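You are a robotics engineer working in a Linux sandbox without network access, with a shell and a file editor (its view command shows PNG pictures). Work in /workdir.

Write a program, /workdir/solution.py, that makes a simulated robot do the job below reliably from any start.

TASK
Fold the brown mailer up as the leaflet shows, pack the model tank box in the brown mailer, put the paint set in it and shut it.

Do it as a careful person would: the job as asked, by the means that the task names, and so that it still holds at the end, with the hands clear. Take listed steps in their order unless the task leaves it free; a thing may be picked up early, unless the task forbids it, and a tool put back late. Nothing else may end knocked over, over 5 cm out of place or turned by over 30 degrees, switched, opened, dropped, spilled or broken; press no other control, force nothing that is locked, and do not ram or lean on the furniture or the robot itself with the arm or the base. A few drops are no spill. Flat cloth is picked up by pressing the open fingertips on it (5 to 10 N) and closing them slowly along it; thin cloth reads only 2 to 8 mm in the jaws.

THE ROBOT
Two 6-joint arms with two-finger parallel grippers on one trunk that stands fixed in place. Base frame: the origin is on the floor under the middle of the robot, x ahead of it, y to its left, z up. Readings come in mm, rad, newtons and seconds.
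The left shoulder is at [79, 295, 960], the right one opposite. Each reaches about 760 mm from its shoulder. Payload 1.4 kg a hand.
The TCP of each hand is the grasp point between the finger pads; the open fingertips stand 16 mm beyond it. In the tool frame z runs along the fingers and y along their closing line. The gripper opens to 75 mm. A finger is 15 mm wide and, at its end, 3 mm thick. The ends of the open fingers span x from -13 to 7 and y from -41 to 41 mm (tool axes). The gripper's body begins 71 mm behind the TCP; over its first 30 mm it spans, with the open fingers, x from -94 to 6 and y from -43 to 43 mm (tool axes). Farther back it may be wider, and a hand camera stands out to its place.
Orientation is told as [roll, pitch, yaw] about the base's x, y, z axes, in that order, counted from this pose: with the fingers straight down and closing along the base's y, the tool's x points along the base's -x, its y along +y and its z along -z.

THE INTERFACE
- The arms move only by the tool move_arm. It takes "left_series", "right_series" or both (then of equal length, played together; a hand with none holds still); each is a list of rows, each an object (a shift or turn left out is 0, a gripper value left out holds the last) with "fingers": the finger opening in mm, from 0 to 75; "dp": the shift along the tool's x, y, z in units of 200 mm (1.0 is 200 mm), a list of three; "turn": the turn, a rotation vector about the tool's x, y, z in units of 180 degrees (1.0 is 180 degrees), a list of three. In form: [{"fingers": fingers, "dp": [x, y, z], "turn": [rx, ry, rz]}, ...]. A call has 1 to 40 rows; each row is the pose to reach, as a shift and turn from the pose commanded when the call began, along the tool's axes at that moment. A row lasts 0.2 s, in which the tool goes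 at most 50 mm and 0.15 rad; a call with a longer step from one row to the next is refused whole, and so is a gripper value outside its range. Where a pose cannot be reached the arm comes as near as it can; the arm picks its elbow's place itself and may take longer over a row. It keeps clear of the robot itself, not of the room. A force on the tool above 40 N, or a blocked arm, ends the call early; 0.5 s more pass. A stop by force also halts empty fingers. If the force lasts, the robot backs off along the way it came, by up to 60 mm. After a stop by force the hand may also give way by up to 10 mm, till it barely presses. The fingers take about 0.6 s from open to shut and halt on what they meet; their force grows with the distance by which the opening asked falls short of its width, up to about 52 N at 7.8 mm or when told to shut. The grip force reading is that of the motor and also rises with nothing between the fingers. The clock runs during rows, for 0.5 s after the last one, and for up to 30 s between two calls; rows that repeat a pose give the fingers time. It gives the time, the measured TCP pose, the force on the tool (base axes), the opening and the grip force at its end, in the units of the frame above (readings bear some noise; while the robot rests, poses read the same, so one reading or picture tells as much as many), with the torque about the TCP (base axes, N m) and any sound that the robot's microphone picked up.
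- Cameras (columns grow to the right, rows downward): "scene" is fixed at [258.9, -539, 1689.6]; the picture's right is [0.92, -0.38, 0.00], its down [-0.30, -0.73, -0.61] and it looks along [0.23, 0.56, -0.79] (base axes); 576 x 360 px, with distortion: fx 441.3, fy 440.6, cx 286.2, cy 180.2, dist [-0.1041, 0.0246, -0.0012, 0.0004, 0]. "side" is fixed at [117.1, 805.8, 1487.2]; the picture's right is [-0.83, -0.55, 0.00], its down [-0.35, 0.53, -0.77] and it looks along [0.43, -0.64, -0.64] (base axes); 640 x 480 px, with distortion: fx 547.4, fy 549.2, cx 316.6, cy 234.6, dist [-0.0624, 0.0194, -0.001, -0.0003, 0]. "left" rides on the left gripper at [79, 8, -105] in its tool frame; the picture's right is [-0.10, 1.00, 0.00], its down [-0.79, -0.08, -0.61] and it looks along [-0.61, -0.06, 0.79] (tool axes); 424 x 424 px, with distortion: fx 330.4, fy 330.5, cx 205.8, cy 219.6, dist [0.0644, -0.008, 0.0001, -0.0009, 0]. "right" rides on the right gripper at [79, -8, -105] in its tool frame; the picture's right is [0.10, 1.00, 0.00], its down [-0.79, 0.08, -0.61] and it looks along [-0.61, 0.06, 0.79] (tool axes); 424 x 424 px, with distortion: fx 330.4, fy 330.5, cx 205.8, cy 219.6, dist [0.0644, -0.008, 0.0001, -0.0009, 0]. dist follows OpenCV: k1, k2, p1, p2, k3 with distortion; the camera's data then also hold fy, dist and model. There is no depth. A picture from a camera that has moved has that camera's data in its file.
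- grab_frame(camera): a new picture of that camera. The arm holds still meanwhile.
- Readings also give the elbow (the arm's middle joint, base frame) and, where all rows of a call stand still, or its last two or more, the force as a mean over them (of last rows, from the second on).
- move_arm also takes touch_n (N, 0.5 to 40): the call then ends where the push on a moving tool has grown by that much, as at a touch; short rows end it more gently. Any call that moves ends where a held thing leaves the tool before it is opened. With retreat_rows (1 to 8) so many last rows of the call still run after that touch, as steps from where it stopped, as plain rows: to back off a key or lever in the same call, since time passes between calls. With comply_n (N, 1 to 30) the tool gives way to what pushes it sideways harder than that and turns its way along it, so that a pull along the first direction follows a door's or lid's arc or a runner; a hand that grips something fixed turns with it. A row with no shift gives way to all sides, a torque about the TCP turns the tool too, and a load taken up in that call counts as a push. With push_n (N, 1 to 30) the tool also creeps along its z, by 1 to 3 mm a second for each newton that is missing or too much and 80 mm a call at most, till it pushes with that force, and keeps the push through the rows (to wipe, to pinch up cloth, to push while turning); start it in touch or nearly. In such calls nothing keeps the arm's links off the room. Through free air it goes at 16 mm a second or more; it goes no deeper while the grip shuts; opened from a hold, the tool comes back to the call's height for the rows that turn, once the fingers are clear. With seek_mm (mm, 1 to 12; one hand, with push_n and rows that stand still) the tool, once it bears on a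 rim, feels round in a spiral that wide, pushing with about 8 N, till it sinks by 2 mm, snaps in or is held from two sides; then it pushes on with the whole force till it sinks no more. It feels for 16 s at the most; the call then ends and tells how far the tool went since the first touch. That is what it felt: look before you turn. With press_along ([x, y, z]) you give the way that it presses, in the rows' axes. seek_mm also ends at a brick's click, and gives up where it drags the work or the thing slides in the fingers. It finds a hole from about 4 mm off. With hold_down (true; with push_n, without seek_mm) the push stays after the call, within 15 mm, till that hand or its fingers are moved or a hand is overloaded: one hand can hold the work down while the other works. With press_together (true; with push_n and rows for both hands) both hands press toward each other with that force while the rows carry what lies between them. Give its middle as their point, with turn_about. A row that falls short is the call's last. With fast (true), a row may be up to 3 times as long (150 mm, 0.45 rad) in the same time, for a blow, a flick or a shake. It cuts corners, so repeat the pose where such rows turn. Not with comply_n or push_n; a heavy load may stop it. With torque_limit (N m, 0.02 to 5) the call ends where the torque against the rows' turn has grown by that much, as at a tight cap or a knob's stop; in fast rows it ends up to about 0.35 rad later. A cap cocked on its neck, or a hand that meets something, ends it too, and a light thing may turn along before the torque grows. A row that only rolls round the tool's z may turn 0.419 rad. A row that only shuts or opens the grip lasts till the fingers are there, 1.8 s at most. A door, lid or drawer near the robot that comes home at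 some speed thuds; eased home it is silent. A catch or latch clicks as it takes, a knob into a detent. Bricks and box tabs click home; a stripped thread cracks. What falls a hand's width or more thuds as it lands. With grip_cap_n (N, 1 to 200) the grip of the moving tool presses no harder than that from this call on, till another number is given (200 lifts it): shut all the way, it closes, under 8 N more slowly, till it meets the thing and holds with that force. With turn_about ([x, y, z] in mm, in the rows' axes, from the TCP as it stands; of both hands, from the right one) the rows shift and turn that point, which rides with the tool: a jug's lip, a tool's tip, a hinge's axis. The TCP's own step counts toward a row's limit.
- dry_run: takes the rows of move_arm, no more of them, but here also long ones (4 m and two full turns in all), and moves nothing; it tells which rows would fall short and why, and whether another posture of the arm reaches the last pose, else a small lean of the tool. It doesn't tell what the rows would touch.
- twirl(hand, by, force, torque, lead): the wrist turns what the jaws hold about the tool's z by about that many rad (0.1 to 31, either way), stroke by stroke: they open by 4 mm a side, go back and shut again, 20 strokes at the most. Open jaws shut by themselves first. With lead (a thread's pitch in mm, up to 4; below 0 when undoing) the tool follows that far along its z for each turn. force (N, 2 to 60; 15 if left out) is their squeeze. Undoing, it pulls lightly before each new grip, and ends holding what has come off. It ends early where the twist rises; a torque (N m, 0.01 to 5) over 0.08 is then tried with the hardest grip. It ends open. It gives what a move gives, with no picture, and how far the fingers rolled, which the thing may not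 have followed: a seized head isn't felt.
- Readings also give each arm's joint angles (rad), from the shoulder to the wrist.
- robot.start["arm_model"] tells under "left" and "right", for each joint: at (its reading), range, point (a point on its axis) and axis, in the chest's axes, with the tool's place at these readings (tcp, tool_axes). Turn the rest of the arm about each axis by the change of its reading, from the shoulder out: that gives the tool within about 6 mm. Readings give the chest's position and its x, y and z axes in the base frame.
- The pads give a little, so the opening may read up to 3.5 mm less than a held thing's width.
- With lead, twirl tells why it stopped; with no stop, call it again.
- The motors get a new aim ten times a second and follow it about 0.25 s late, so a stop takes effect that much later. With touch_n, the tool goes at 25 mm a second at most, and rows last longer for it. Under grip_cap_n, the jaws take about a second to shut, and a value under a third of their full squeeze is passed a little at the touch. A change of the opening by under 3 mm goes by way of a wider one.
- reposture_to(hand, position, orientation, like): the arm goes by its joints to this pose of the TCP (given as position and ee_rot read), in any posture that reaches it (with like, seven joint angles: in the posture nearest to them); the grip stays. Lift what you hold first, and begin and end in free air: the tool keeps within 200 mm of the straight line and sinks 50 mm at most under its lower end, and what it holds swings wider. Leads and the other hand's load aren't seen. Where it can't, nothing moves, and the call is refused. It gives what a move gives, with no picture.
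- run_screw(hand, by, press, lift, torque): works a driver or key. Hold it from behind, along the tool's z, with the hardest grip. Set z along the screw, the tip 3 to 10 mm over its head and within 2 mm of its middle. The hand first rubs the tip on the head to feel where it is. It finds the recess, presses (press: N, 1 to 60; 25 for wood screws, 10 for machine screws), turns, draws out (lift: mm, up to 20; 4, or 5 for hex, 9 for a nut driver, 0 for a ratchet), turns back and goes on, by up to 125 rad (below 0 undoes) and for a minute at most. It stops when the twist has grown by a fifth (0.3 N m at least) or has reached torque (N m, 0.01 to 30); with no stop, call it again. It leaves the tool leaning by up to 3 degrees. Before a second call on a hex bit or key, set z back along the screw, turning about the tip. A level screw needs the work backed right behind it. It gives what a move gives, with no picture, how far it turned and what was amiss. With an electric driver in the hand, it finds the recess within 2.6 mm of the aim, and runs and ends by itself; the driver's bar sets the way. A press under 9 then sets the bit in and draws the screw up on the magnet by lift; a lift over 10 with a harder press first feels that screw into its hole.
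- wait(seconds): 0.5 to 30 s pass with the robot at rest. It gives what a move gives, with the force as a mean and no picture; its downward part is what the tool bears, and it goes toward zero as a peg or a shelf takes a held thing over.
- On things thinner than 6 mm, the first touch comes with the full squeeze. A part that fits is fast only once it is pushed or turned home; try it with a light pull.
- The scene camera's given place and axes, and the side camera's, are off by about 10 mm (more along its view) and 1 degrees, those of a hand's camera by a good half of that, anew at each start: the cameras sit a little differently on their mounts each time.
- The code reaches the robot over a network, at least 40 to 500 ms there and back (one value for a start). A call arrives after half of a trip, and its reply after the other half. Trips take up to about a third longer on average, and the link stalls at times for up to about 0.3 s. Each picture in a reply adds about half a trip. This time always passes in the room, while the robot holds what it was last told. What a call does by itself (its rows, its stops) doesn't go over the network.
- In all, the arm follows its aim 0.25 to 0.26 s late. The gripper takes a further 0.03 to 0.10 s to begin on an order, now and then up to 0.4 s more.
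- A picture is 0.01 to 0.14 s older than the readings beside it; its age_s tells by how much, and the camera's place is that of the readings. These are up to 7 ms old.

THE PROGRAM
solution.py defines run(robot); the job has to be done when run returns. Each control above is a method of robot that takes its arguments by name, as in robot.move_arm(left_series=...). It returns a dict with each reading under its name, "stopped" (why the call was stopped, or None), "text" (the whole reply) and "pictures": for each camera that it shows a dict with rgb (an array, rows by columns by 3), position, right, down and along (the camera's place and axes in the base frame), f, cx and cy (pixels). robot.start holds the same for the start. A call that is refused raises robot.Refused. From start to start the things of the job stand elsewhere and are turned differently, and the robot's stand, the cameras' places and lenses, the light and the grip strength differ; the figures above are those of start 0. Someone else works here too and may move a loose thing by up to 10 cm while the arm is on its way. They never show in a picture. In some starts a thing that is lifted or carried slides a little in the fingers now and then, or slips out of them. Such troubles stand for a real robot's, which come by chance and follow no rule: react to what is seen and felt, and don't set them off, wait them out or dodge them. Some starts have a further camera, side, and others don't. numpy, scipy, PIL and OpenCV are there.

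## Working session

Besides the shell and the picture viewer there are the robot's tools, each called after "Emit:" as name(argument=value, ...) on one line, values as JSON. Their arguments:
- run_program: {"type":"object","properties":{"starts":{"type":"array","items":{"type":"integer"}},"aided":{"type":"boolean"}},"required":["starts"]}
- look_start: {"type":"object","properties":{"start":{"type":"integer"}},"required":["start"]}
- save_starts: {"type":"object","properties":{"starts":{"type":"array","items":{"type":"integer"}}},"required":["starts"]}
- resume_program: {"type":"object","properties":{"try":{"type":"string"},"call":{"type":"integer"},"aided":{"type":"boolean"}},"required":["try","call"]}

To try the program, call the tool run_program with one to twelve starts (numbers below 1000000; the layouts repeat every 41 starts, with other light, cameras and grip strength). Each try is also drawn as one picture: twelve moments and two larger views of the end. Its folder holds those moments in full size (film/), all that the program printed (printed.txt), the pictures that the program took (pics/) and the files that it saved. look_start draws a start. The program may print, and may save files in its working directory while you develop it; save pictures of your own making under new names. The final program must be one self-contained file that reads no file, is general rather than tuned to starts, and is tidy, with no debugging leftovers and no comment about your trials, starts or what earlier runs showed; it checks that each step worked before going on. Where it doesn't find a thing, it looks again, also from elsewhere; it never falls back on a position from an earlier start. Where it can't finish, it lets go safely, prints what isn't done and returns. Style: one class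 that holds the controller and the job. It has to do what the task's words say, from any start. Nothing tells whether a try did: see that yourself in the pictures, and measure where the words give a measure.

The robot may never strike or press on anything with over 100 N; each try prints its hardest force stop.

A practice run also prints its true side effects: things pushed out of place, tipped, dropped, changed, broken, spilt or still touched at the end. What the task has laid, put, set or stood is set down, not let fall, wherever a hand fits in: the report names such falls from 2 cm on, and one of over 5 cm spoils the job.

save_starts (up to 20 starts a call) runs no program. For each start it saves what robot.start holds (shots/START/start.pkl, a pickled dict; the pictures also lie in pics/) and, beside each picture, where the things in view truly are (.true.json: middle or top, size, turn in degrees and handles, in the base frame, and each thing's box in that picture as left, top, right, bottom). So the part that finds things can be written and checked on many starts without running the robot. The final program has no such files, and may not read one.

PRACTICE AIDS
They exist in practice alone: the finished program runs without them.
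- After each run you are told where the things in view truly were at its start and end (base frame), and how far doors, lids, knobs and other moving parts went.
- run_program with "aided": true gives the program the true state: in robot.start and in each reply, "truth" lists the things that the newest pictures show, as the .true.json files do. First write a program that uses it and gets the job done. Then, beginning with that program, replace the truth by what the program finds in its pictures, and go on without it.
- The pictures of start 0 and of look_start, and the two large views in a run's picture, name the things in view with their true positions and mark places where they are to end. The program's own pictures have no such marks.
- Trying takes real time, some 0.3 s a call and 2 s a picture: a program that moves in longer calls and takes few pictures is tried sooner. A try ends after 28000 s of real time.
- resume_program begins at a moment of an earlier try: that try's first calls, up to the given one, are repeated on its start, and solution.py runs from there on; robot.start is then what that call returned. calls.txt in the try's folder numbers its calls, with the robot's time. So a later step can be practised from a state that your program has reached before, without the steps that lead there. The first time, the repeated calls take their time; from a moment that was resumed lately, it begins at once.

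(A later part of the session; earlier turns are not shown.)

```bash
cd /workdir; cat src/c_model.py src/d_find.py src/d_see.py
```

```text
    # ------------------------------------------------------------------ the mailer's model

    @staticmethod
    def cut_panels():
        def panel(name, parent, pivot, across, outline):
            outline = np.array(outline, float)
            normals = unit((np.roll(outline, -1, 0) - outline) @ [[0, -1], [1, 0]])
            return Panel(name, parent, np.r_[pivot, CARD / 2], np.array([across[1], -across[0], 0.0]), outline, normals,
                         (normals * outline).sum(1))

        panels = [panel("base", None, (0, 0), (0, 0), BASE)] + [panel(*row) for row in PANELS[:4]]
        middle = [p.name for p in panels]
        for hand, side in SIDE.items():
            for name, parent, pivot, across, outline in PANELS[4:]:
                flip = np.array([side, 1])
                panels.append(panel(f"{hand} {name}", parent if parent in middle else f"{hand} {parent}",
                                    flip * pivot, flip * across, (flip * outline)[::side]))
        return panels

    def box(self):
        return frame(Rotation.from_euler("xyz", self.state[POSE][:3]).as_matrix(), self.state[POSE][3:])

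    def side(self, hand, pose=None):
        """The mailer's frame with u towards that hand."""
        return (self.box() if pose is None else pose) @ np.diag([SIDE[hand], 1.0, 1.0, 1.0])

    def crease(self, name, towards, poses=None):
        """A frame on the panel's crease that rides with its parent: u along it, the way of `towards`; v across it."""
        panel = self.panels[self.index[name]]
        pose = (self.panel_poses() if poses is None else poses)[self.index[panel.parent]]
        along = panel.axis * np.sign(pose[:3, :3] @ panel.axis @ towards)
        return pose @ frame(np.array([along, np.cross(Z, panel.axis), Z]).T, panel.pivot * (1, 1, 0))

    def fold(self, name):
        return float(np.degrees(self.state[FOLDS][self.index[name] - 1]))

    def panel_poses(self):
        """For each panel, the pose that takes the flat blank's coordinates to the base frame."""
        poses = [self.box()]
        for panel, angle in zip(self.panels[1:], self.state[FOLDS]):
            rotation = cv2.Rodrigues(panel.axis * angle)[0]
            poses.append(poses[self.index[panel.parent]] @ frame(rotation, panel.pivot - rotation @ panel.pivot))
        return np.array(poses)

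    def restart(self, where, values, deviations):
        """Sets part of the state anew, unrelated to all that is known."""
        where = np.arange(len(self.state))[where]
        self.state[where] = values
        self.spread[where, :] = self.spread[:, where] = 0
        self.spread[where, where] = np.square(deviations)

    def expect(self, name, degrees, doubt):
        self.known[self.index[name] - 1] = degrees
        self.restart(FOLDS.start + self.index[name] - 1, np.radians(degrees), np.radians(doubt))

    def place(self, pose, doubt):
        """Takes the mailer to lie on the table about there."""
        yaw = np.arctan2(pose[1, 0], pose[0, 0])
        self.restart(POSE, [0, 0, yaw, pose[0, 3], pose[1, 3], TABLE], [1e-3, 1e-3, doubt / 150, doubt, doubt, 0.1])

    def edge_marks(self):
        """Points along the cut edges and the creases, each with its panel and the direction out of that."""
        marks = []
        for k, panel in enumerate(self.panels[1:], 1):
            corners = panel.outline
            for n, (first, second) in enumerate(zip(corners, np.roll(corners, -1, 0))):
                count = max(1, int(np.linalg.norm(second - first) / 5))
                for part in (np.arange(count) + 0.5) / count:
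                    point, crease = first + part * (second - first), n == len(corners) - 1
                    joined = any(p.parent == panel.name and (p.normals @ (point + 2.5 * panel.normals[n]) < p.limits).all()
                                 for p in self.panels)
                    notch = np.hypot(point[0], point[1] + 112) < 13
                    slot = abs(abs(point[0]) - 88) < 3 and abs(point[1]) < 14 or abs(point[0]) > 215 and abs(point[1]) < 12
                    if (crease or not joined) and not (notch or slot):
                        marks.append((k, self.index[panel.parent] if crease else k, *point, *panel.normals[n],
                                      panel.name.endswith(("top", "inner"))))
        marks = np.array(marks)
        flat, owners, mates = np.zeros((len(marks), 1)), marks[:, 0].astype(int), marks[:, 1].astype(int)
        moved = np.eye(len(self.panels), dtype=bool)
        for k, panel in enumerate(self.panels[1:], 1):
            moved[k] |= moved[self.index[panel.parent]]
        return {"panel": owners, "mate": mates, "point": np.c_[marks[:, 2:4], flat + CARD / 2], "out": np.c_[marks[:, 4:6], flat],
                "crease": owners != mates, "double": marks[:, 6] > 0, "moved": moved[mates, 1:]}

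    # ------------------------------------------------------------------ finding things

    def in_sight(self, shot, pose, points):
        """The points' pixels, and whether they fall inside the picture."""
        pixels, size = self.project(shot, pose, points), np.array(shot["red"].shape[::-1])
        ahead = unit(points - pose[:3, 3]) @ pose[:3, 2] > 0.7
        return pixels, ahead & (np.abs(pixels - size / 2) < size / 2 - 2).all(-1)

    def plan(self, shot, image, height=0.0):
        """The image laid out on the cells of the table's plane; zero where the camera does not see."""
        pixels, seen = self.in_sight(shot, self.camera_pose(shot)[0], CELLS + height * Z)
        return self.sample(image.astype(np.float32), pixels) * seen

    def search(self, shots, within=None):
        """Tries the mailer's shadow, as each camera would cast it on the table, at every place and turn, or near ones only."""
        plans = [np.pad(self.plan(shot, shot["card"] * 1.0 - shot["table"]), 70) for shot in shots]
        eyes = [self.camera_pose(shot)[0][:3, 3] for shot in shots]
        best, middle = (-np.inf, None), self.box()[:3, 3]
        allowed = (np.abs(CELLS - middle) < within if within else np.abs(CELLS - (430, 0, TABLE)) < (230, 330, 1)).all(-1)
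        corners = [carry(inverse(self.box()) @ pose, np.c_[panel.outline, np.full(len(panel.outline), CARD)])
                   for panel, pose in zip(self.panels, self.panel_poses())]
        most = 15 if within else 180 if self.fold("back") < 45 else 60
        for yaw in np.degrees(self.state[POSE][2]) + np.arange(-most, most + 1, 3):
            scores = 0
            for plan, eye in zip(plans, eyes):
                shadow = np.zeros((141, 141), np.float32)
                for points in corners:
                    rays = carry(frame(turn(Z, yaw), middle), points) - eye
                    cast = eye + rays * (TABLE - eye[2]) / np.minimum(rays[:, 2:], -30) - middle
                    cv2.fillPoly(shadow, [np.round(16 * (cast[:, 1::-1] / CELL + 70)).astype(np.int32)], 1.0, shift=4)
                scores = scores + cv2.matchTemplate(plan, 2 * shadow - cv2.dilate(shadow, np.ones((9, 9))), cv2.TM_CCORR)
            cell = np.unravel_index(np.where(allowed, scores, -np.inf).argmax(), scores.shape)
            if scores[cell] > best[0]:
                best = (scores[cell], frame(turn(Z, yaw), CELLS[cell]))
        return best[1]

    def table_edge(self, shots):
        """Where the bright table top begins, coming from the robot."""
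        rise = 0
        for shot in shots:
            top, seen = (self.plan(shot, image) for image in (shot["table"], np.ones(shot["red"].shape)))
            rise = rise + (top * np.roll(top, -2, 0) * np.roll(top, -6, 0) * np.roll(seen - top, 2, 0)).sum(1)
        ahead = CELLS[:, 0, 0]
        return ahead[np.where((ahead > 120) & (ahead < 420), gaussian_filter1d(rise, 1.5), -1).argmax()] - CELL / 2

    @staticmethod
    def coloured(shot, name):
        red, green, blue = shot["colour"].transpose(2, 0, 1) + 6
        if name == TANK:
            return (green > 1.08 * red) & (green > 1.1 * blue)
        return (red > 1.4 * green) & (red - blue < 1.2 * (red - green))

    def fit_block(self, shot, name, start, free):
        """Moves the thing's block, in the free directions, until it spans its colour's patch; gives its pose and misfit."""
        camera, size = self.camera_pose(shot)[0], SIZE[name]
        block = np.array([(u, v, z) for u in (-0.5, 0.5) for v in (-0.5, 0.5) for z in (0, 1)]) * size
        around = [(*(0.85 * size[0] * np.array(polar(a))), size[2] / 2) for a in range(0, 360, 30)]
        window = cv2.fillPoly(np.zeros(shot["red"].shape, np.uint8),
                              [self.project(shot, camera, carry(start, around)).astype(np.int32)], 1)
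        _, labels, stats, _ = cv2.connectedComponentsWithStats(window * self.coloured(shot, name))
        areas = stats[:, cv2.CC_STAT_AREA] * (np.arange(len(stats)) > 0)
        if areas.max() < 20:
            return start, np.inf
        ways = np.array(polar(np.arange(0, 360, 10)))
        extent = (np.argwhere(areas[labels] > 0.03 * areas.max())[:, ::-1] @ ways).max(0)

        def pose(x):
            return start @ screw(x[:-1] @ np.diag([0.02] * 3 + [1] * 3)[free])

        def misfit(x):
            spans = (self.project(shot, camera, carry(pose(x), block)) @ ways).max(0)
            return np.r_[spans + x[-1] - extent, 3 * x[-1], 0.03 * x[:-1]]

        found = least_squares(misfit, np.zeros(len(free) + 1), loss="soft_l1")
        scale = np.linalg.norm(start[:3, 3] - camera[:3, 3]) / shot["focal"][0]
        return pose(found.x), scale * np.sqrt(np.mean(found.fun[:len(extent)] ** 2))

    def see_thing(self, shot, name, height=0.0):
        """The thing's pose, if it lies flat at that height, and the misfit in mm, which is infinite if it is not in view."""
        size = SIZE[name]
        plan = self.plan(shot, self.coloured(shot, name), height + size[2])
        plan *= (np.abs(CELLS[..., :2] - (self.edge + 270, self.lane + 110)) < (290, 500)).all(-1)
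        share = cv2.GaussianBlur(plan, (0, 0), 35 / CELL)
        if share.max() < 0.04:
            return None, np.inf
        guess = CELLS[np.unravel_index(share.argmax(), share.shape)] + height * Z
        return min((self.fit_block(shot, name, frame(turn(Z, yaw), guess), [2, 3, 4])
                    for yaw in (0, 45, 90, 135)), key=lambda found: found[1])

    # ------------------------------------------------------------------ seeing

    def snap(self, camera):
        return self.prepare(camera, self.robot.grab_frame(camera=camera)["pictures"][camera])

    def prepare(self, camera, picture):
        axes = Rotation.from_matrix(np.array([picture[key] for key in ("right", "down", "along")]).T).as_matrix()
        shot = {"camera": camera, "pose": frame(axes, picture["position"]), "rgb": picture["rgb"],
                "focal": np.array([picture["f"], picture.get("fy", picture["f"])]),
                "centre": np.array([picture["cx"], picture["cy"]]), "dist": np.array(picture.get("dist", np.zeros(5)))}
        if camera in HANDS:
            shot.update(joints=self.read_joints(camera), opening=self.opening[camera],
                        pose=inverse(self.read_pose(camera)) @ shot["pose"])
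        colour = gaussian_filter(picture["rgb"].astype(np.float32), (0.7, 0.7, 0))
        pale = (np.ptp(colour, axis=2) < 0.3 * colour.max(2)) & (colour[..., 2] > 0.7 * np.percentile(colour[..., 2], 98))
        pale &= colour.max(2) < 250
        if pale.mean() > 0.03:
            self.white[camera] = unit(np.median(colour[pale], axis=0)) * 3 ** 0.5
        shot["colour"] = colour = colour / self.white.get(camera, 1.0)
        red, green, blue = colour.transpose(2, 0, 1)
        card = (red - blue > 0.28 * red) & (green > 0.6 * red) & (red > 30)
        share = (red - blue) / (red + 8) * (green > 0.55 * red) * (green < red)
        level = max(np.median(share[card]), 0.2) if card.any() else 0.45
        dark = 0.55 * np.median(red[card]) if card.any() else 70
        shot.update(red=red, card=card, tint=np.clip(share / level, 0, 1), dark=dark,
                    table=(np.ptp(colour, axis=2) < 0.2 * red) & (green > 1.15 * dark))
        return shot

    def camera_pose(self, shot):
        """The camera's true pose, and how each of its unknowns would move it (turn, shift at the origin)."""
        camera, twists = shot["camera"], np.zeros((len(self.state), 6))
        pose = shot["pose"]
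        if camera in HANDS:
            tool, axes, points = self.true_chain(camera, shot["joints"])
            twists[ZERO[camera]] = np.c_[axes, np.cross(points, axes)]
            pose = tool @ pose
        for where in (MOUNT[camera], WOBBLE):
            pose = pose @ screw(self.state[where])
            axes = pose[:3, :3].T
            twists[where] = np.block([[axes, np.cross(pose[:3, 3], axes)], [np.zeros((3, 3)), axes]])
        return pose, twists

    @staticmethod
    def project(shot, pose, points):
        local = carry(inverse(pose), points)
        x, y = (local[..., k] / np.maximum(local[..., 2], 1.0) for k in (0, 1))
        k1, k2, p1, p2, _ = shot["dist"]
        r2 = np.minimum(x * x + y * y, 1.5)
        radial = 1 + k1 * r2 + k2 * r2 * r2
        return np.stack([x * radial + 2 * p1 * x * y + p2 * (r2 + 2 * x * x),
                         y * radial + 2 * p2 * x * y + p1 * (r2 + 2 * y * y)], -1) * shot["focal"] + shot["centre"]

    @staticmethod
    def sample(image, pixels):
        return map_coordinates(image, [pixels[..., 1], pixels[..., 0]], order=1, mode="nearest")

    def learn_fingertips(self, shot):
        """Finds the two open fingertips in a hand's picture, which tells where its camera sits."""
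        where, level = MOUNT[shot["camera"]], np.median(shot["red"][shot["card"]]) if shot["card"].any() else 150
        tips = np.array([(6.0, side * (shot["opening"] / 2 + 1.4), 14.0) for side in (-1, 1)])

        def pixels(mount):
            return self.project(shot, shot["pose"] @ screw(mount), tips)

        for k, guess in enumerate(pixels(self.state[where])):
            left, top = np.maximum(guess.astype(int) - (35, 40), 0)
            window = cv2.resize(shot["red"][top:top + 90, left:left + 70], None, fx=4, fy=4, interpolation=cv2.INTER_CUBIC)
            finger = np.percentile(window[-60:], 10)
            dark = cv2.morphologyEx((window < (finger + level) / 2).astype(np.uint8), cv2.MORPH_OPEN, np.ones((7, 7)))
            labels = cv2.connectedComponents(dark)[1]
            rows, columns = np.nonzero((labels == np.bincount(labels[-1], dark[-1]).argmax()) & (dark > 0))
            if len(rows) < 2000 or rows.min() < 8 or np.ptp(columns[rows < rows.min() + 28]) > 50:
                continue
            seen = np.array([columns[rows < rows.min() + 8].mean() - 1.5, rows.min() - 2]) / 4 + (left, top)
            now = pixels(self.state[where])[k]
            slope = np.zeros((2, len(self.state)))
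            slope[:, where] = np.array([(pixels(self.state[where] + d)[k] - now) / 1e-4 for d in 1e-4 * np.eye(6)]).T
            doubt = slope @ self.spread @ slope.T + 0.7 ** 2 * np.eye(2)
            if (seen - now) @ np.linalg.solve(doubt, seen - now) < 20:
                gain = self.spread @ slope.T @ np.linalg.inv(doubt)
                self.state += gain @ (seen - now)
                self.spread -= gain @ slope @ self.spread

    def card_hits(self, eye, points, poses):
        """For each panel and point, how far along the line from the eye the panel is met (1 at the point), or inf."""
        parts = []
        for panel, pose in zip(self.panels, poses):
            start, ends = (eye - pose[:3, 3]) @ pose[:3, :3], (points - pose[:3, 3]) @ pose[:3, :3]
            part = (CARD / 2 - start[2]) / (ends[:, 2] - start[2] + 1e-9)
            hits = start[:2] + part[:, None] * (ends[:, :2] - start[:2])
            parts.append(np.where((part > 0) & ((hits @ panel.normals.T - panel.limits).max(1) < 0), part, np.inf))
        return np.array(parts)

    def edges_in_view(self, shot, among=True):
        """The marks that the picture should show: their numbers, kinds, places on their panels, pixels and normals."""
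        camera, poses, marks = self.camera_pose(shot)[0], self.panel_poses(), self.marks
        numbers = np.nonzero(np.ones(len(marks["panel"]), bool) & among)[0]
        owners, mates, crease = (marks[key][numbers] for key in ("panel", "mate", "crease"))
        own, mate, eye = poses[owners], poses[mates], camera[:3, 3]
        points = np.einsum("nij,nj->ni", own[:, :3, :3], marks["point"][numbers]) + own[:, :3, 3]
        out, onward = (np.einsum("nij,nj->ni", pose[:, :3, :3], marks["out"][numbers]) for pose in (own, mate))
        rays, along = unit(points - eye), np.cross(own[:, :3, 2], out)
        across = unit(np.cross(along, rays))
        across *= np.where(dot(across, out) < 0, -1, 1)[:, None]
        face, other = (pose[:, :3, 2] * -np.sign(dot(pose[:, :3, 2], rays))[:, None] for pose in (own, mate))
        flat = crease & (dot(out, onward) > 0.9)
        inner = crease & (dot(across, onward) > 0)
        rim = np.where(crease, 1, np.abs(dot(face, across)))[:, None] * across
        lying = ~crease & (points[:, 2] < TABLE + 2 * CARD) & (face[:, 2] > 0.9)
        points = points + CARD / 2 * np.select([inner[:, None], lying[:, None]], [unit(face + other), face], rim)
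        hits = self.card_hits(eye, points, poses)
        hits[owners, np.arange(len(numbers))] = hits[mates, np.arange(len(numbers))] = np.inf
        distance = np.linalg.norm(points - eye, axis=1)
        beside = points + across * (1 + 4 * distance / shot["focal"][0])[:, None]
        kinds = np.where(flat, GROOVE, np.where(self.card_hits(eye, beside, poses).min(0) < np.inf, STEP, OUTLINE))
        pixels, size = self.project(shot, camera, points), np.array(shot["red"].shape[::-1])
        tangents = self.project(shot, camera, points + along) - pixels
        normals = unit(tangents @ [[0, -1], [1, 0]])
        normals *= np.sign(dot(self.project(shot, camera, points + across) - pixels, normals))[:, None]
        seen = (hits.min(0) > 1 - 1 / distance) & (rays @ camera[:3, 2] > 0.3) & (np.abs(pixels - size / 2) < size / 2 - 8).all(1)
        seen &= ~(flat & marks["double"][numbers]) & (np.abs(dot(along, rays)) < 0.95)
        local = np.einsum("nji,nj->ni", own[:, :3, :3], points - own[:, :3, 3])
        return Edges(*(column[seen] for column in (numbers, kinds, local, pixels, normals)))

    def edge_strength(self, shot, edges, reach):
        """Steps across each edge, how much the picture looks like such an edge there, and whether it speaks against it."""
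        steps, size = np.arange(-reach - 8, reach + 8.01, 0.5), np.array(shot["red"].shape[::-1])
        lines = edges.pixels[:, None] + edges.normals[:, None] * steps[:, None]
        sideways = (edges.normals @ [[0, -1], [1, 0]])[:, None]
        red, tint = (np.mean([self.sample(shot[key], lines + d * sideways) for d in (-2.5, 0, 2.5)], axis=0)
                     for key in ("red", "tint"))
        light = np.log(red + 4)
        outline = -2 * gaussian_filter1d(tint, 1.5, order=1, axis=1) / 0.12
        outline *= (np.roll(tint, 7, 1) > 0.6) & (np.roll(tint, -9, 1) < 0.4) & (np.roll(red, -12, 1) > shot["dark"])
        card = (np.roll(tint, 9, 1) > 0.5) & (np.roll(tint, -9, 1) > 0.5)
        step = 2 * np.abs(gaussian_filter1d(light, 2, order=1, axis=1)) / 0.04 * card
        groove = 150 * gaussian_filter1d(light, 4, order=2, axis=1) * card / 0.1
        strength = np.select([edges.kinds[:, None] == OUTLINE, edges.kinds[:, None] == STEP], [outline, step], groove)
        inside = (np.abs(lines - size / 2) < size / 2 - 3).all(-1)
        covered = (np.minimum(np.roll(red, 7, 1), np.roll(red, -7, 1)) < shot["dark"]) & ~card
        wrong = (np.roll(tint, 7, 1) < 0.3) & (np.roll(red, 7, 1) > shot["dark"])
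        kept = np.abs(steps) <= reach
        strength *= np.roll(inside, -12, 1) & np.roll(inside, 9, 1)
        return steps[kept], strength[:, kept], np.where(wrong, 1.5, np.where(covered, 0, 0.5))[:, len(steps) // 2]

    def support(self, shot, among=True):
        """How well the picture bears out these marks."""
        edges = self.edges_in_view(shot, among)
        if not len(edges.numbers):
            return 0.0
        steps, strength, against = self.edge_strength(shot, edges, 2.5)
        gain = (np.minimum(strength, 1.5) * (1 - (steps / 4) ** 2)).max(1) - against
        return float(gain[edges.kinds != GROOVE].sum())

    def edge_errors(self, shot, edges):
        """How far the marks lie from their edges (pixels), and how that changes with the state."""
        (pose, twists), poses = self.camera_pose(shot), self.panel_poses()
        own = poses[self.marks["panel"][edges.numbers]]
        points = np.einsum("nij,nj->ni", own[:, :3, :3], edges.points) + own[:, :3, 3]
        pixels = self.project(shot, pose, points)
        slopes = np.stack([dot(self.project(shot, pose, points + 0.01 * axis) - pixels, edges.normals) / 0.01 for axis in np.eye(3)], 1)
        axes = np.array([poses[0][:3, 0], poses[0][:3, 1], Z])
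        twists = -twists
        twists[POSE] = np.block([[axes, np.cross(poses[0][:3, 3], axes)], [np.zeros((3, 3)), np.eye(3)]])
        for k, (panel, link) in enumerate(zip(self.panels[1:], poses[1:]), FOLDS.start):
            axis = link[:3, :3] @ panel.axis
            twists[k] = np.r_[axis, np.cross(carry(link, panel.pivot), axis)]
        jacobian = np.c_[np.cross(points, slopes), slopes] @ twists.T
        jacobian[:, FOLDS] *= self.marks["moved"][edges.numbers]
        return dot(pixels - edges.pixels, edges.normals), jacobian

    def find_edges(self, shot, reach, among):
        """Looks across each mark in view for its edge; only outlines are trusted from far off."""
        edges = self.edges_in_view(shot, among)
        steps, strength, _ = self.edge_strength(shot, edges, reach)
        best = (np.minimum(strength, 2 + 0.1 * strength) * (1 - 0.4 * np.abs(steps) / reach)).argmax(1).clip(1, len(steps) - 2)
        before, peak, after = (strength[np.arange(len(best)), best + k] for k in (-1, 0, 1))
        offsets = steps[best] + 0.5 * np.clip(0.5 * (before - after) / np.minimum(before - 2 * peak + after, -1e-9), -1, 1)
        found = (peak > 0.7) & (np.abs(offsets) < reach - 0.3) & ((edges.kinds == OUTLINE) | (reach <= 6))
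        edges = edges._replace(pixels=edges.pixels + edges.normals * offsets[:, None])
        return Edges(*(column[found] for column in edges))

    def draw_in(self, shot, prior, reaches, among=True):
        """Draws the state towards the edges in the picture; gives what is then known of it."""
        knowledge = np.linalg.inv(self.spread)
        for reach in reaches:
            edges = self.find_edges(shot, reach, among)
            scale = np.maximum(np.where(edges.kinds == STEP, 1.8, 0.9), reach / 4)
            for _ in range(3):
                errors, jacobian = self.edge_errors(shot, edges)
                weights = 1 / (scale ** 2 + errors ** 2)
                curvature = knowledge + jacobian.T @ (jacobian * weights[:, None])
                self.state -= np.linalg.solve(curvature, jacobian.T @ (errors * weights) + knowledge @ (self.state - prior))
        return curvature

    def scan(self, shot, course):
        """Tries the folds at each stage of the course that they may have taken, and keeps the likeliest."""
        numbers = np.array([self.index[name] - 1 for name in course])
        where, stages = FOLDS.start + numbers, np.radians(list(course.values())).T
        riding, expected = self.marks["moved"][:, numbers].any(1), self.state[where]
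        step = 0.04 if riding.sum() < 100 else 0.025
        tried = np.vstack([np.linspace(a, b, int(np.abs(b - a).max() / step) + 2) for a, b in zip(stages, stages[1:])])
        scores = []
        for angles in tried:
            self.state[where] = angles
            scores.append(self.support(shot, riding) - 2 * np.abs(angles - expected).max())
        self.restart(where, tried[np.argmax(scores)], 0.07)

    def fit(self, shot, reaches, courses=(), start=None):
        """Brings the model into line with the picture; gives the share of its outline that the picture bears out."""
        self.restart(WOBBLE, 0, [0.004] * 3 + [0.9] * 3)
        prior, unsure = self.state.copy(), [self.index[name] - 1 for course in courses for name in course]
        if start is not None:
            self.state[POSE] += (0, 0, rotvec(start[:3, :3] @ self.box()[:3, :3].T)[2], *(start - self.box())[:3, 3])
        self.draw_in(shot, prior, reaches, ~self.marks["moved"][:, unsure].any(1))
        for course in courses:
            self.scan(shot, course)
        prior[FOLDS][unsure] = self.state[FOLDS][unsure]
        self.spread = np.linalg.inv(self.draw_in(shot, prior, (6, 4, 3)))
        return self.support(shot) / ((self.edges_in_view(shot).kinds != GROOVE).sum() + 20)
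```

```bash
cd /workdir; cat src/e_job.py
```

```text
    # ------------------------------------------------------------------ small moves

    @staticmethod
    def tilted(yaw, pitch, roll=0, swing=0):
        """Tool axes: fingers down and the camera `yaw` degrees from +u; the wrist then leant to +u, to -v, swung about z."""
        return turn(Z, swing) @ turn(U, roll) @ turn(V, pitch) @ turn(Z, yaw) @ np.diag([1.0, -1.0, -1.0])

    @staticmethod
    def flap(along, radius, degrees, outside=0.0):
        """A point of a panel folded that far, in its crease's frame, and the way that folds it further."""
        c, s = polar(degrees)
        return np.array([along, radius * c + outside * s, CARD / 2 + radius * s - outside * c]), np.array([0, -s, c])

    def supposing(self, **folds):
        """The panels' poses if these creases stood at these angles."""
        kept = self.state.copy()
        for name, degrees in folds.items():
            self.state[FOLDS.start + self.index[name.replace("_", " ")] - 1] = np.radians(degrees)
        poses, self.state = self.panel_poses(), kept
        return poses

    def outside(self, hand, name, u, v, depth, folds, base=None):
        """A point off the panel's outer face (u, v as on the blank, u towards the hand) and its inward normal."""
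        pose = inverse(self.side(hand) if base is None else base) @ self.supposing(**folds)[self.index[name]]
        return carry(pose, (SIDE[hand] * u, v, -depth)), pose[:3, 2]

    def mark_room(self, edge):
        """Notes the table's front edge, and keeps the arms off the leaflet, which leans at the back beside the blank."""
        beside = self.box()[1, 3]
        self.edge, self.lane = edge, np.clip(beside, -105, 90)
        foot = frame(turn(V, 36), (edge + 305, beside + 400, TABLE))
        self.obstacles = [(foot @ frame(position=(50, 0, 165)), (50, 290, 165))]

    def site(self, yaw, nearest, margin, rightward=0):
        """A place for the mailer, no nearer to the robot than `nearest` and `margin` behind the table's edge."""
        lane = self.lane - rightward
        return frame(turn(Z, yaw + 0.04 * lane), (max(nearest, self.edge + margin), lane, TABLE))

    def park(self, *hands):
        self.travel(**{hand: Spot(frame(turn(Z, SIDE[hand] * 60) @ DOWN, (300, -SIDE[hand] * 300, 940)), 75, np.zeros(6))
                       for hand in hands})

    def hold_down(self, hand, u, v, pitch, opening, swing=0):
        """Pins the card to the table with both open fingertips."""
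        base, rotation = self.side(hand), self.tilted(0, pitch, 0, swing)
        self.travel(**{hand: self.spot(base, (u, v, 25), rotation, opening, POINT)})
        self.land(hand, self.spot(base, (u, v, CARD), rotation, opening, POINT, -11 * Z))

    def ease(self, hand, spots, clear_of=slice(2, 3)):
        """Above zero if the hand reaches all these spots and keeps clear there (of the room, or of what else gaps tells)."""
        found = [self.solve(hand, spot.pose) for spot in spots]
        clear = min(self.gaps(hand, joints, spots[0].opening)[clear_of].min() for joints, _ in found)
        return min(min(margin for _, margin in found) - 0.15, (clear - 8) / 80, 0.2)

    def check_grip(self, hand, what, cap=200):
        """Gives the fingers time to shut on a single layer of card, and shuts them anew if they hold it too weakly."""
        for _ in range(3):
            if self.reading[hand + "_opening"] < 6:
                if self.reading[hand + "_grip_force"] > min(cap, 40) * 0.6:
                    break
                self.grip(hand, 8, cap)
            self.grip(hand, 0, cap, rest=3)
        if not 0.8 < self.reading[hand + "_opening"] < 6:
            raise Trouble(f"the {hand} hand missed {what}")

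    def lift_off(self, hand, rise=30):
        self.leave(hand, self.here(hand, rise * Z))

    def drag(self, target):
        """Slides and turns the blank to the target under the fingertips of both hands, set far apart but over the table."""
        now = self.box()
        spin = np.degrees(rotvec(target[:3, :3] @ now[:3, :3].T))[2]
        poses = [frame(turn(Z, part * spin) @ now[:3, :3], now[:3, 3] + part * (target - now)[:3, 3]) for part in np.linspace(0, 1, 5)]
        for ahead in (0, 15, 30, 45, 60):
            spans = {hand: poses[2][:3, :3].T @ (ahead, -SIDE[hand] * np.sqrt(100 ** 2 - ahead ** 2), CARD) for hand in HANDS}
            places = {hand: np.array([carry(pose, spans[hand]) for pose in poses]) for hand in HANDS}
            if min(place[:, 0].min() for place in places.values()) > self.edge + 30:
                break
        pulls = {hand: 3.8 * np.gradient(places[hand], axis=0) for hand in HANDS}
        pulls = {hand: pull / np.maximum(np.linalg.norm(pull, axis=1, keepdims=True) / 3.8, 2) for hand, pull in pulls.items()}

        def spot(hand, k, swing, rise=0, push=(0, 0, 0)):
            base = self.side(hand, frame(turn(Z, SIDE[hand] * -swing - 90), places[hand][k]))
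            return self.spot(base, rise * Z, self.tilted(0, 28), 30, POINT, base[:3, :3].T @ push)

        swings = {hand: max((0, 20, 40, 60), key=lambda swing: self.ease(hand, [spot(hand, k, swing) for k in (0, 4)]))
                  for hand in HANDS}
        self.travel(**{hand: spot(hand, 0, swings[hand], 22) for hand in HANDS})
        for hand in HANDS:
            places[hand] += Z * self.land(hand, spot(hand, 0, swings[hand], push=-8 * Z))
        stages = range(5)
        for _ in range(2):
            self.move(pace=12, rest=1, **{hand: [spot(hand, k, swings[hand], 0, pulls[hand][k] - 8 * Z) for k in stages] for hand in HANDS})
            misses = {hand: (carry(self.tool(hand), POINT) - places[hand][4]) * (1, 1, 0) for hand in HANDS}
            if max(map(np.linalg.norm, misses.values())) < 5:
                break
            stages, pulls = [4], {hand: pulls[hand] - 0.12 * misses[hand] for hand in HANDS}
        self.move(pace=15, **{hand: [self.here(hand)] * 2 + [self.here(hand, 30 * Z)] for hand in HANDS})
        self.place(target, 10)

    # ------------------------------------------------------------------ the long walls

    def pry_front(self, hand):
        """One fingertip pins the base behind the crease, the other presses on the front wall's edge and rolls it up."""
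        crease, point, span = self.crease("front", SIDE[hand] * -V), np.array([35, -8, CARD]), WALL + 8
        pitch = 10 if self.fold("front") < 8 else 35

        def spot(roll, opening, gap, press=12, rise=0):
            return self.spot(crease, point + rise * Z, self.tilted(0, pitch, roll), opening, near_pad(gap), -press * Z)

        self.travel(**{hand: spot(-3, 75, 75, 0, 20 + self.fold("front") / 2)})
        self.settle(hand)
        point[2] += self.land(hand, spot(-3, 75, 75))
        self.move(cap=13, rest=3, **{hand: spot(-3, span - 22, span - 2)})
        gap = self.reading[hand + "_opening"]
        roll = max([26] + [roll for roll in range(28, 42, 2) if self.solve(hand, spot(roll, 75, gap).pose)[1] > 0.24])
        self.move(**{hand: spot(roll, span - 22, gap)})
        self.move(rest=2, cap=200, **{hand: spot(roll - 6, 75, gap, 0)})
        self.move(pace=15, **{hand: spot(10, 75, span, 0, 35)})
        self.expect("front", self.fold("front") + 6, 5)

    def swing_front(self, hand, target):
        """The far pad swings the front wall up by its edge; the hand grips it, slides the blank home and bends it far in."""
        crease, start = self.crease("front", SIDE[hand] * -V), self.fold("front")
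        shallow = min(14, self.flap(0, WALL, start, 1.5)[0][2] - 7)

        def at_edge(degrees, force=0, squeeze=0, shift=(0, 0, 0)):
            point, onward = self.flap(38, WALL, degrees, 1.5)
            depth = np.interp(degrees, (40, 70), (shallow, 30)) * np.r_[0, polar(78)]
            return self.spot(crease, point - depth + shift, self.tilted(0, 35, -12), 45, far_pad(45),
                             force * onward + squeeze * np.cross(U, onward))

        def gripping(degrees, gap=3, opening=0, push=(0, 0, 0), radius=30):
            point = self.flap(38, radius, degrees, 1.5)[0]
            return self.spot(crease, point, self.tilted(0, 35, degrees - 90), opening, far_pad(gap), push)

        self.hold_down(OTHER[hand], 45, 4, 38, 62)
        self.travel(**{hand: at_edge(start, shift=(0, 10, 22))})
        self.move(pace=10, **{hand: at_edge(start, shift=(0, 7, 0))})
        self.settle(hand)
        self.move(rest=2, **{hand: at_edge(start, squeeze=3)})
        self.move(pace=8, **{hand: [at_edge(a, 3.5 * min(1, (a - start) / 25), np.interp(a, (35, 60), (3, 0)))
                                    for a in np.linspace(start, 70, 7)]})
        self.move(pace=8, rest=3, **{hand: [gripping(78, 25, 25, -3 * V), gripping(78, 10, 10, -2 * V), gripping(78)]})
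        self.check_grip(hand, "the front wall")
        self.lift_off(OTHER[hand])
        self.park(OTHER[hand])
        self.move(pace=10, **{hand: gripping(96)})
        self.place(target, 8)
        crease = self.crease("front", SIDE[hand] * -V)
        self.move(pace=15, **{hand: gripping(96)})
        bends = [gripping(degrees, push=-5 * Z) for degrees in (105, 115, 121, 127, 133)]
        self.move(pace=10, rest=1, **{hand: [spot for spot in bends if self.solve(hand, spot.pose)[1] > 0.14]})
        self.move(pace=10, **{hand: [gripping(degrees, push=-2 * Z) for degrees in (110, 92)]})
        self.grip(hand, 36, rest=2)
        self.move(**{hand: gripping(92, 3, 36, radius=85)})
        self.expect("front", 66, 8)

    def take_wing(self):
        """The left hand tips the blank up by its front wall, and the right one takes the lid's wing between its fingers."""
        crease = self.crease("right wing", -U)

        def under(v, z, gap=45, opening=45):
            return self.spot(crease, (-12, v, z), self.tilted(0, 20, WING - 90), opening, far_pad(gap))

        self.travel(right=under(72, 28))
        self.move(pace=10, right=under(66, 5), left=self.on_front("left", rise=1, roll=6))
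        self.settle("right")
        self.move(pace=6, right=[under(46, 5), under(38, 7), under(29, 11)])
        self.move(pace=6, left=self.on_front("left", press=7))
        self.move(pace=8, cap=14, rest=5, right=[under(28, 14, 20, 20), under(29, 15, 3, 0)])
        self.check_grip("right", "the lid's wing", 14)
        self.expect("right wing", WING, 8)

    def lift_back(self):
        """The right hand lifts the lid by its wing until the back wall's crease has given."""
        def holding(back, lid, force, wing=WING):
            poses = self.supposing(back=back, lid=lid)
            spot = self.spot(self.crease("right wing", -U - Z, poses), self.flap(-12, 33, wing, 1.5)[0],
                             self.tilted(0, 20 - 0.66 * back, wing - 90), 0, far_pad(3))
            return spot._replace(wrench=np.r_[force * poses[self.index["back"]][:3, 2], 0, 0, 0])

        self.hold_down("left", 68, -8, 39, 52, -12)
        self.move(pace=15, right=[holding(back, min(back / 3, 8), min(1.6, back / 20)) for back in np.linspace(8, 84, 9)])
        self.move(pace=15, right=[holding(82, 8, 1.4, 5), holding(80, 8, 1.2, -18), holding(70, 5, 1, 3), holding(46, 0, 0, 16)])
        self.grip("right", 30, cap=200, rest=2)
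        self.move(right=Spot(self.here("right").pose @ frame(position=-45 * Z), 30, np.zeros(6)))
        self.lift_off("left")
        self.expect("back", 42, 10)
        self.expect("right wing", 0, 6)

    def behind_lid(self, degrees, radius=111, pitch=62, force=0, inward=0, along=62, gap=0):
        """The right hand's shut fingers at the outer face of the back wall or the lid, pushing it on and towards its crease."""
        point, onward = self.flap(along, radius, degrees, 2 + gap + 12 * max(0, polar(degrees)[0]))
        return self.spot(self.crease("back", -V), point, self.tilted(-90, pitch), 0, (7, 0, 15),
                         force * onward + inward * np.cross(U, onward))

    def press_back(self, force):
        """Pushes the back wall over and presses it far down, so that it springs back to nearly upright."""
        start = self.fold("back")
        self.hold_down("left", 165, 0, 41, 75)
        beside = self.behind_lid(start, 128, 72, along=155, gap=14)
        self.travel(right=beside._replace(pose=frame(position=30 * Z) @ beside.pose))
        self.move(pace=15, right=[beside, self.behind_lid(start, 128, 72, along=70, gap=14)])
        self.move(pace=12, right=[self.behind_lid(*row) for row in np.linspace((start, 128, 72, 0, 0, 70), (100, 114, 64, 2.3, 1.5, 64), 6)])
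        down = [(116, 110, 58, 2.6, 1.5), (130, 100, 50, 3, 1.5), (138, 80, 42, 3.8, 2.5), (144, 60, 35, 7, 3.5), (150, 52, 35, 13, 4.5)]
        self.move(pace=10, right=[self.behind_lid(*row) for row in down])
        for extra in (-6, -3, 0):
            self.move(pace=10, rest=1, right=self.behind_lid(154, 51, 35, force + extra, 0.34 * (force + extra)))
        up = [(146, 52, 35, 6, 2), (138, 55, 38, 2.5, 1), (125, 58, 45, 1.5), (110, 66, 54, 0.8), (95, 72, 62), (80, 75, 62),
              (80, 85, 62, 0, 0, 150, 10)]
        self.move(pace=12, right=[self.behind_lid(*row) for row in up])
        self.lift_off("left")
        self.expect("back", 86, 6)
        for hand in HANDS:
            self.expect(f"{hand} back ear", -20, 10)

    def nudge_back(self):
        """Brings the back wall as far forward as its crease will keep it."""
        start = self.fold("back")
        self.travel(right=self.behind_lid(start, along=150, gap=16))
        self.move(pace=15, right=[self.behind_lid(start, gap=16)] + [self.behind_lid(b, force=0.5) for b in (85, 101)]
                  + [self.behind_lid(84, gap=10), self.behind_lid(84, along=150, gap=12)])
        self.expect("back", 86, 3)

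    def on_front(self, hand, gap=3, opening=0, press=0, rise=0, roll=0):
        """The hand astride the front wall; with a roll, the mailer is tipped up about that hand's side."""
        base = self.side(hand) @ frame(position=88 * U) @ frame(turn(V, roll), (0, 0, rise)) @ frame(position=-88 * U)
        point = (38, -49.5 + min(4, gap - 3), CARD if self.fold(hand + " outer") < 45 else 26)
        return self.spot(base, point, self.tilted(0, 38), opening, far_pad(gap), -press * Z)

    def hold_front(self, hand):
        """Stands the front wall upright between the fingers, which from then on hold the whole mailer."""
        self.travel(**{hand: self.on_front(hand, 52, 52, rise=75)})
        self.move(pace=15, **{hand: self.on_front(hand, 52, 52, rise=15)})
        self.settle(hand)
        press = 6 if self.fold(hand + " outer") < 45 else 0
        self.move(pace=8, rest=1, **{hand: self.on_front(hand, 52, 52, rise=-press / 2)})
        self.move(pace=4, cap=200, rest=3, **{hand: [self.on_front(hand, gap, gap, press) for gap in (52, 40, 30, 20, 12)]
                                              + [self.on_front(hand, press=press)]})
        self.check_grip(hand, "the front wall")
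        self.expect("front", 90, 2)

    def carry_to(self, hand, target):
        """The hand that holds the front wall slides the mailer to the target."""
        self.move(**{hand: self.on_front(hand, rise=3)})
        self.place(target, 5)
        self.move(pace=15, **{hand: self.on_front(hand, rise=3)})
        self.settle(hand)
        self.set_down(hand)

    def set_down(self, hand):
        """The hand that holds the front wall presses the mailer on the table."""
        self.move(pace=8, rest=1, **{hand: self.on_front(hand, rise=-4)})
        self.move(rest=1, **{hand: self.on_front(hand, press=6)})

    def drop_front(self, hand):
        self.leave(hand)
        self.grip(hand, 24, rest=2)
        self.lift_off(hand, 80)
        self.expect("front", 87 if self.fold("right outer") > 78 else 66, 4)

    # ------------------------------------------------------------------ the sides

    def stroke_ear(self, hand, wall, tilt, end):
        """The shut fingers stroke the ear round, low down, and go back the way they came."""
        base, name = self.side(hand), f"{hand} {wall} ear"
        start, rest = self.fold(name), 0.53 * end

        def spot(degrees, force=0, gap=0, shift=(0, 0, 0)):
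            point, onward = self.outside(hand, name, np.interp(degrees, (20, 60), (126, 124)), 65 if wall == "back" else -65,
                                         gap + 2 + 3 * abs(polar(degrees)[1]), {name: degrees})
            return self.spot(base, np.r_[point[:2], 16.5] + shift, self.tilted(*tilt), 0, (3, 0, 15), force * onward * (1, 1, 0))

        self.travel(**{hand: spot(start, gap=14, shift=(30, 0, 20))})
        self.move(pace=12, **{hand: spot(start, gap=14)})
        self.settle(hand)
        self.move(pace=10, rest=1, **{hand: [spot(degrees, np.interp(degrees - start, (0, 20, 190), (0, 1, 1.8)))
                                             for degrees in np.linspace(start, end, int((end - start) / 18) + 2)]})
        back = [spot(degrees, force) for degrees, force in np.linspace((end - 15, 0.8), (rest - 12, 0), 4)]
        self.move(pace=12, **{hand: back + [spot(rest - 20, 0, 5, (25, 0, 20))]})
        self.expect(name, rest, 10)

    def roll_side(self, hand):
        """Sweeps the side flap up and over the ears, then pinches it and draws it down until its tab clicks."""
        crease, holder = self.crease(hand + " outer", -U), OTHER[hand]
        held = inverse(self.tool(holder)) @ self.box()

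        def spot(point, axis=90, gap=0, opening=None, push=(0, 0, 0)):
            return self.spot(crease, point, self.tilted(0, 25, axis - 90), gap if opening is None else opening,
                             (2, gap / 2 + 2, 15.3), push)

        def flap(outer, top, inner, radius):
            folds = {hand + " outer": outer, hand + " top": top, hand + " inner": inner}
            return self.outside(hand, hand + " inner", 156 + radius, -10, 0, folds, crease)

        def curled(outer, gap=0, shift=(0, 0, 0)):
            point, onward = self.flap(10, 46, outer, 1.5 + gap)
            return self.spot(crease, point + shift, self.tilted(0, 25, -33), 70, (2, -35, 15.3), (gap == 0) * 1.5 * onward)

        start = self.fold(hand + " outer")
        if start > 30:
            self.travel(**{hand: curled(start, 10, (0, 25, 38))})
            self.move(pace=12, **{hand: [curled(start, 10)] + [curled(outer) for outer in np.linspace(start, 89, 4)]})
        else:
            self.travel(**{hand: spot((10, 142, 30), 40)})
            self.move(pace=10, **{hand: spot((10, 140, 10.5), 40), holder: self.on_front(holder, rise=2, roll=6.5)})
            self.settle(hand)
            self.move(pace=8, **{hand: spot((10, 116, 10.5), 40)})
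            self.set_down(holder)
            self.place(self.tool(holder) @ held, 3)
            crease, sweep = self.crease(hand + " outer", -U), []
            for folds in ((15, 6, 6), (40, 10, 10), (65, 14, 14), (86, 20, 20), (88, 40, 38), (88, 55, 45)):
                point, onward = flap(*folds, 42)
                if sum(folds) < 53:
                    point = flap(*folds, 60)[0] - 20 * np.r_[0, polar(53)]
                sweep.append(spot(point, np.clip(sum(folds) - 30, 40, 90), 70 * (sum(folds) > 160), push=0.7 * onward))
            self.move(pace=15, **{hand: sweep})
        down = [flap(90, 90, inner, radius)[0] for inner, radius in ((30, 45), (45, 48), (57, 52), (65, 55))]
        self.move(pace=10, rest=1, **{hand: [spot(point, gap=min(70, 1 - point[1])) for point in down]})
        self.move(pace=4, rest=5, cap=200, **{hand: [spot((10, -22, 10), gap=23), spot((10, -10, 12), gap=9, opening=0)]})
        for squeeze, height, forces in ((8, 6, (4, 8, 11)), (12, 4, (15, 19))):
            if hand not in self.clicked:
                self.grip(hand, 0, cap=squeeze, rest=2)
                self.move(pace=3, rest=2, **{hand: [spot((10, -10, height), gap=9, opening=0, push=-force * Z) for force in forces]})
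        self.leave(hand)
        self.grip(hand, 28, cap=200, rest=2)
        self.lift_off(hand, 85)
        for name, degrees in (("outer", 90), ("top", 80), ("inner", 98), ("front ear", 90), ("back ear", 90)):
            self.expect(f"{hand} {name}", degrees, 5)

    def seat_side(self, hand, pitch):
        """Presses the rolled side's top strip level, with the fingers' flat ends if the hand has room to stand upright."""
        base, rotation, at = self.side(hand), self.tilted(0, pitch, 14 * (pitch < 10)), (6 * (pitch > 10), 0, 15.3)
        self.travel(**{hand: self.spot(base, (84, -8, 82), rotation, 0, at)})
        self.settle(hand)
        self.land(hand, self.spot(base, (84, -8, 64), rotation, 0, at, -14 * Z))
        self.lift_off(hand)
```

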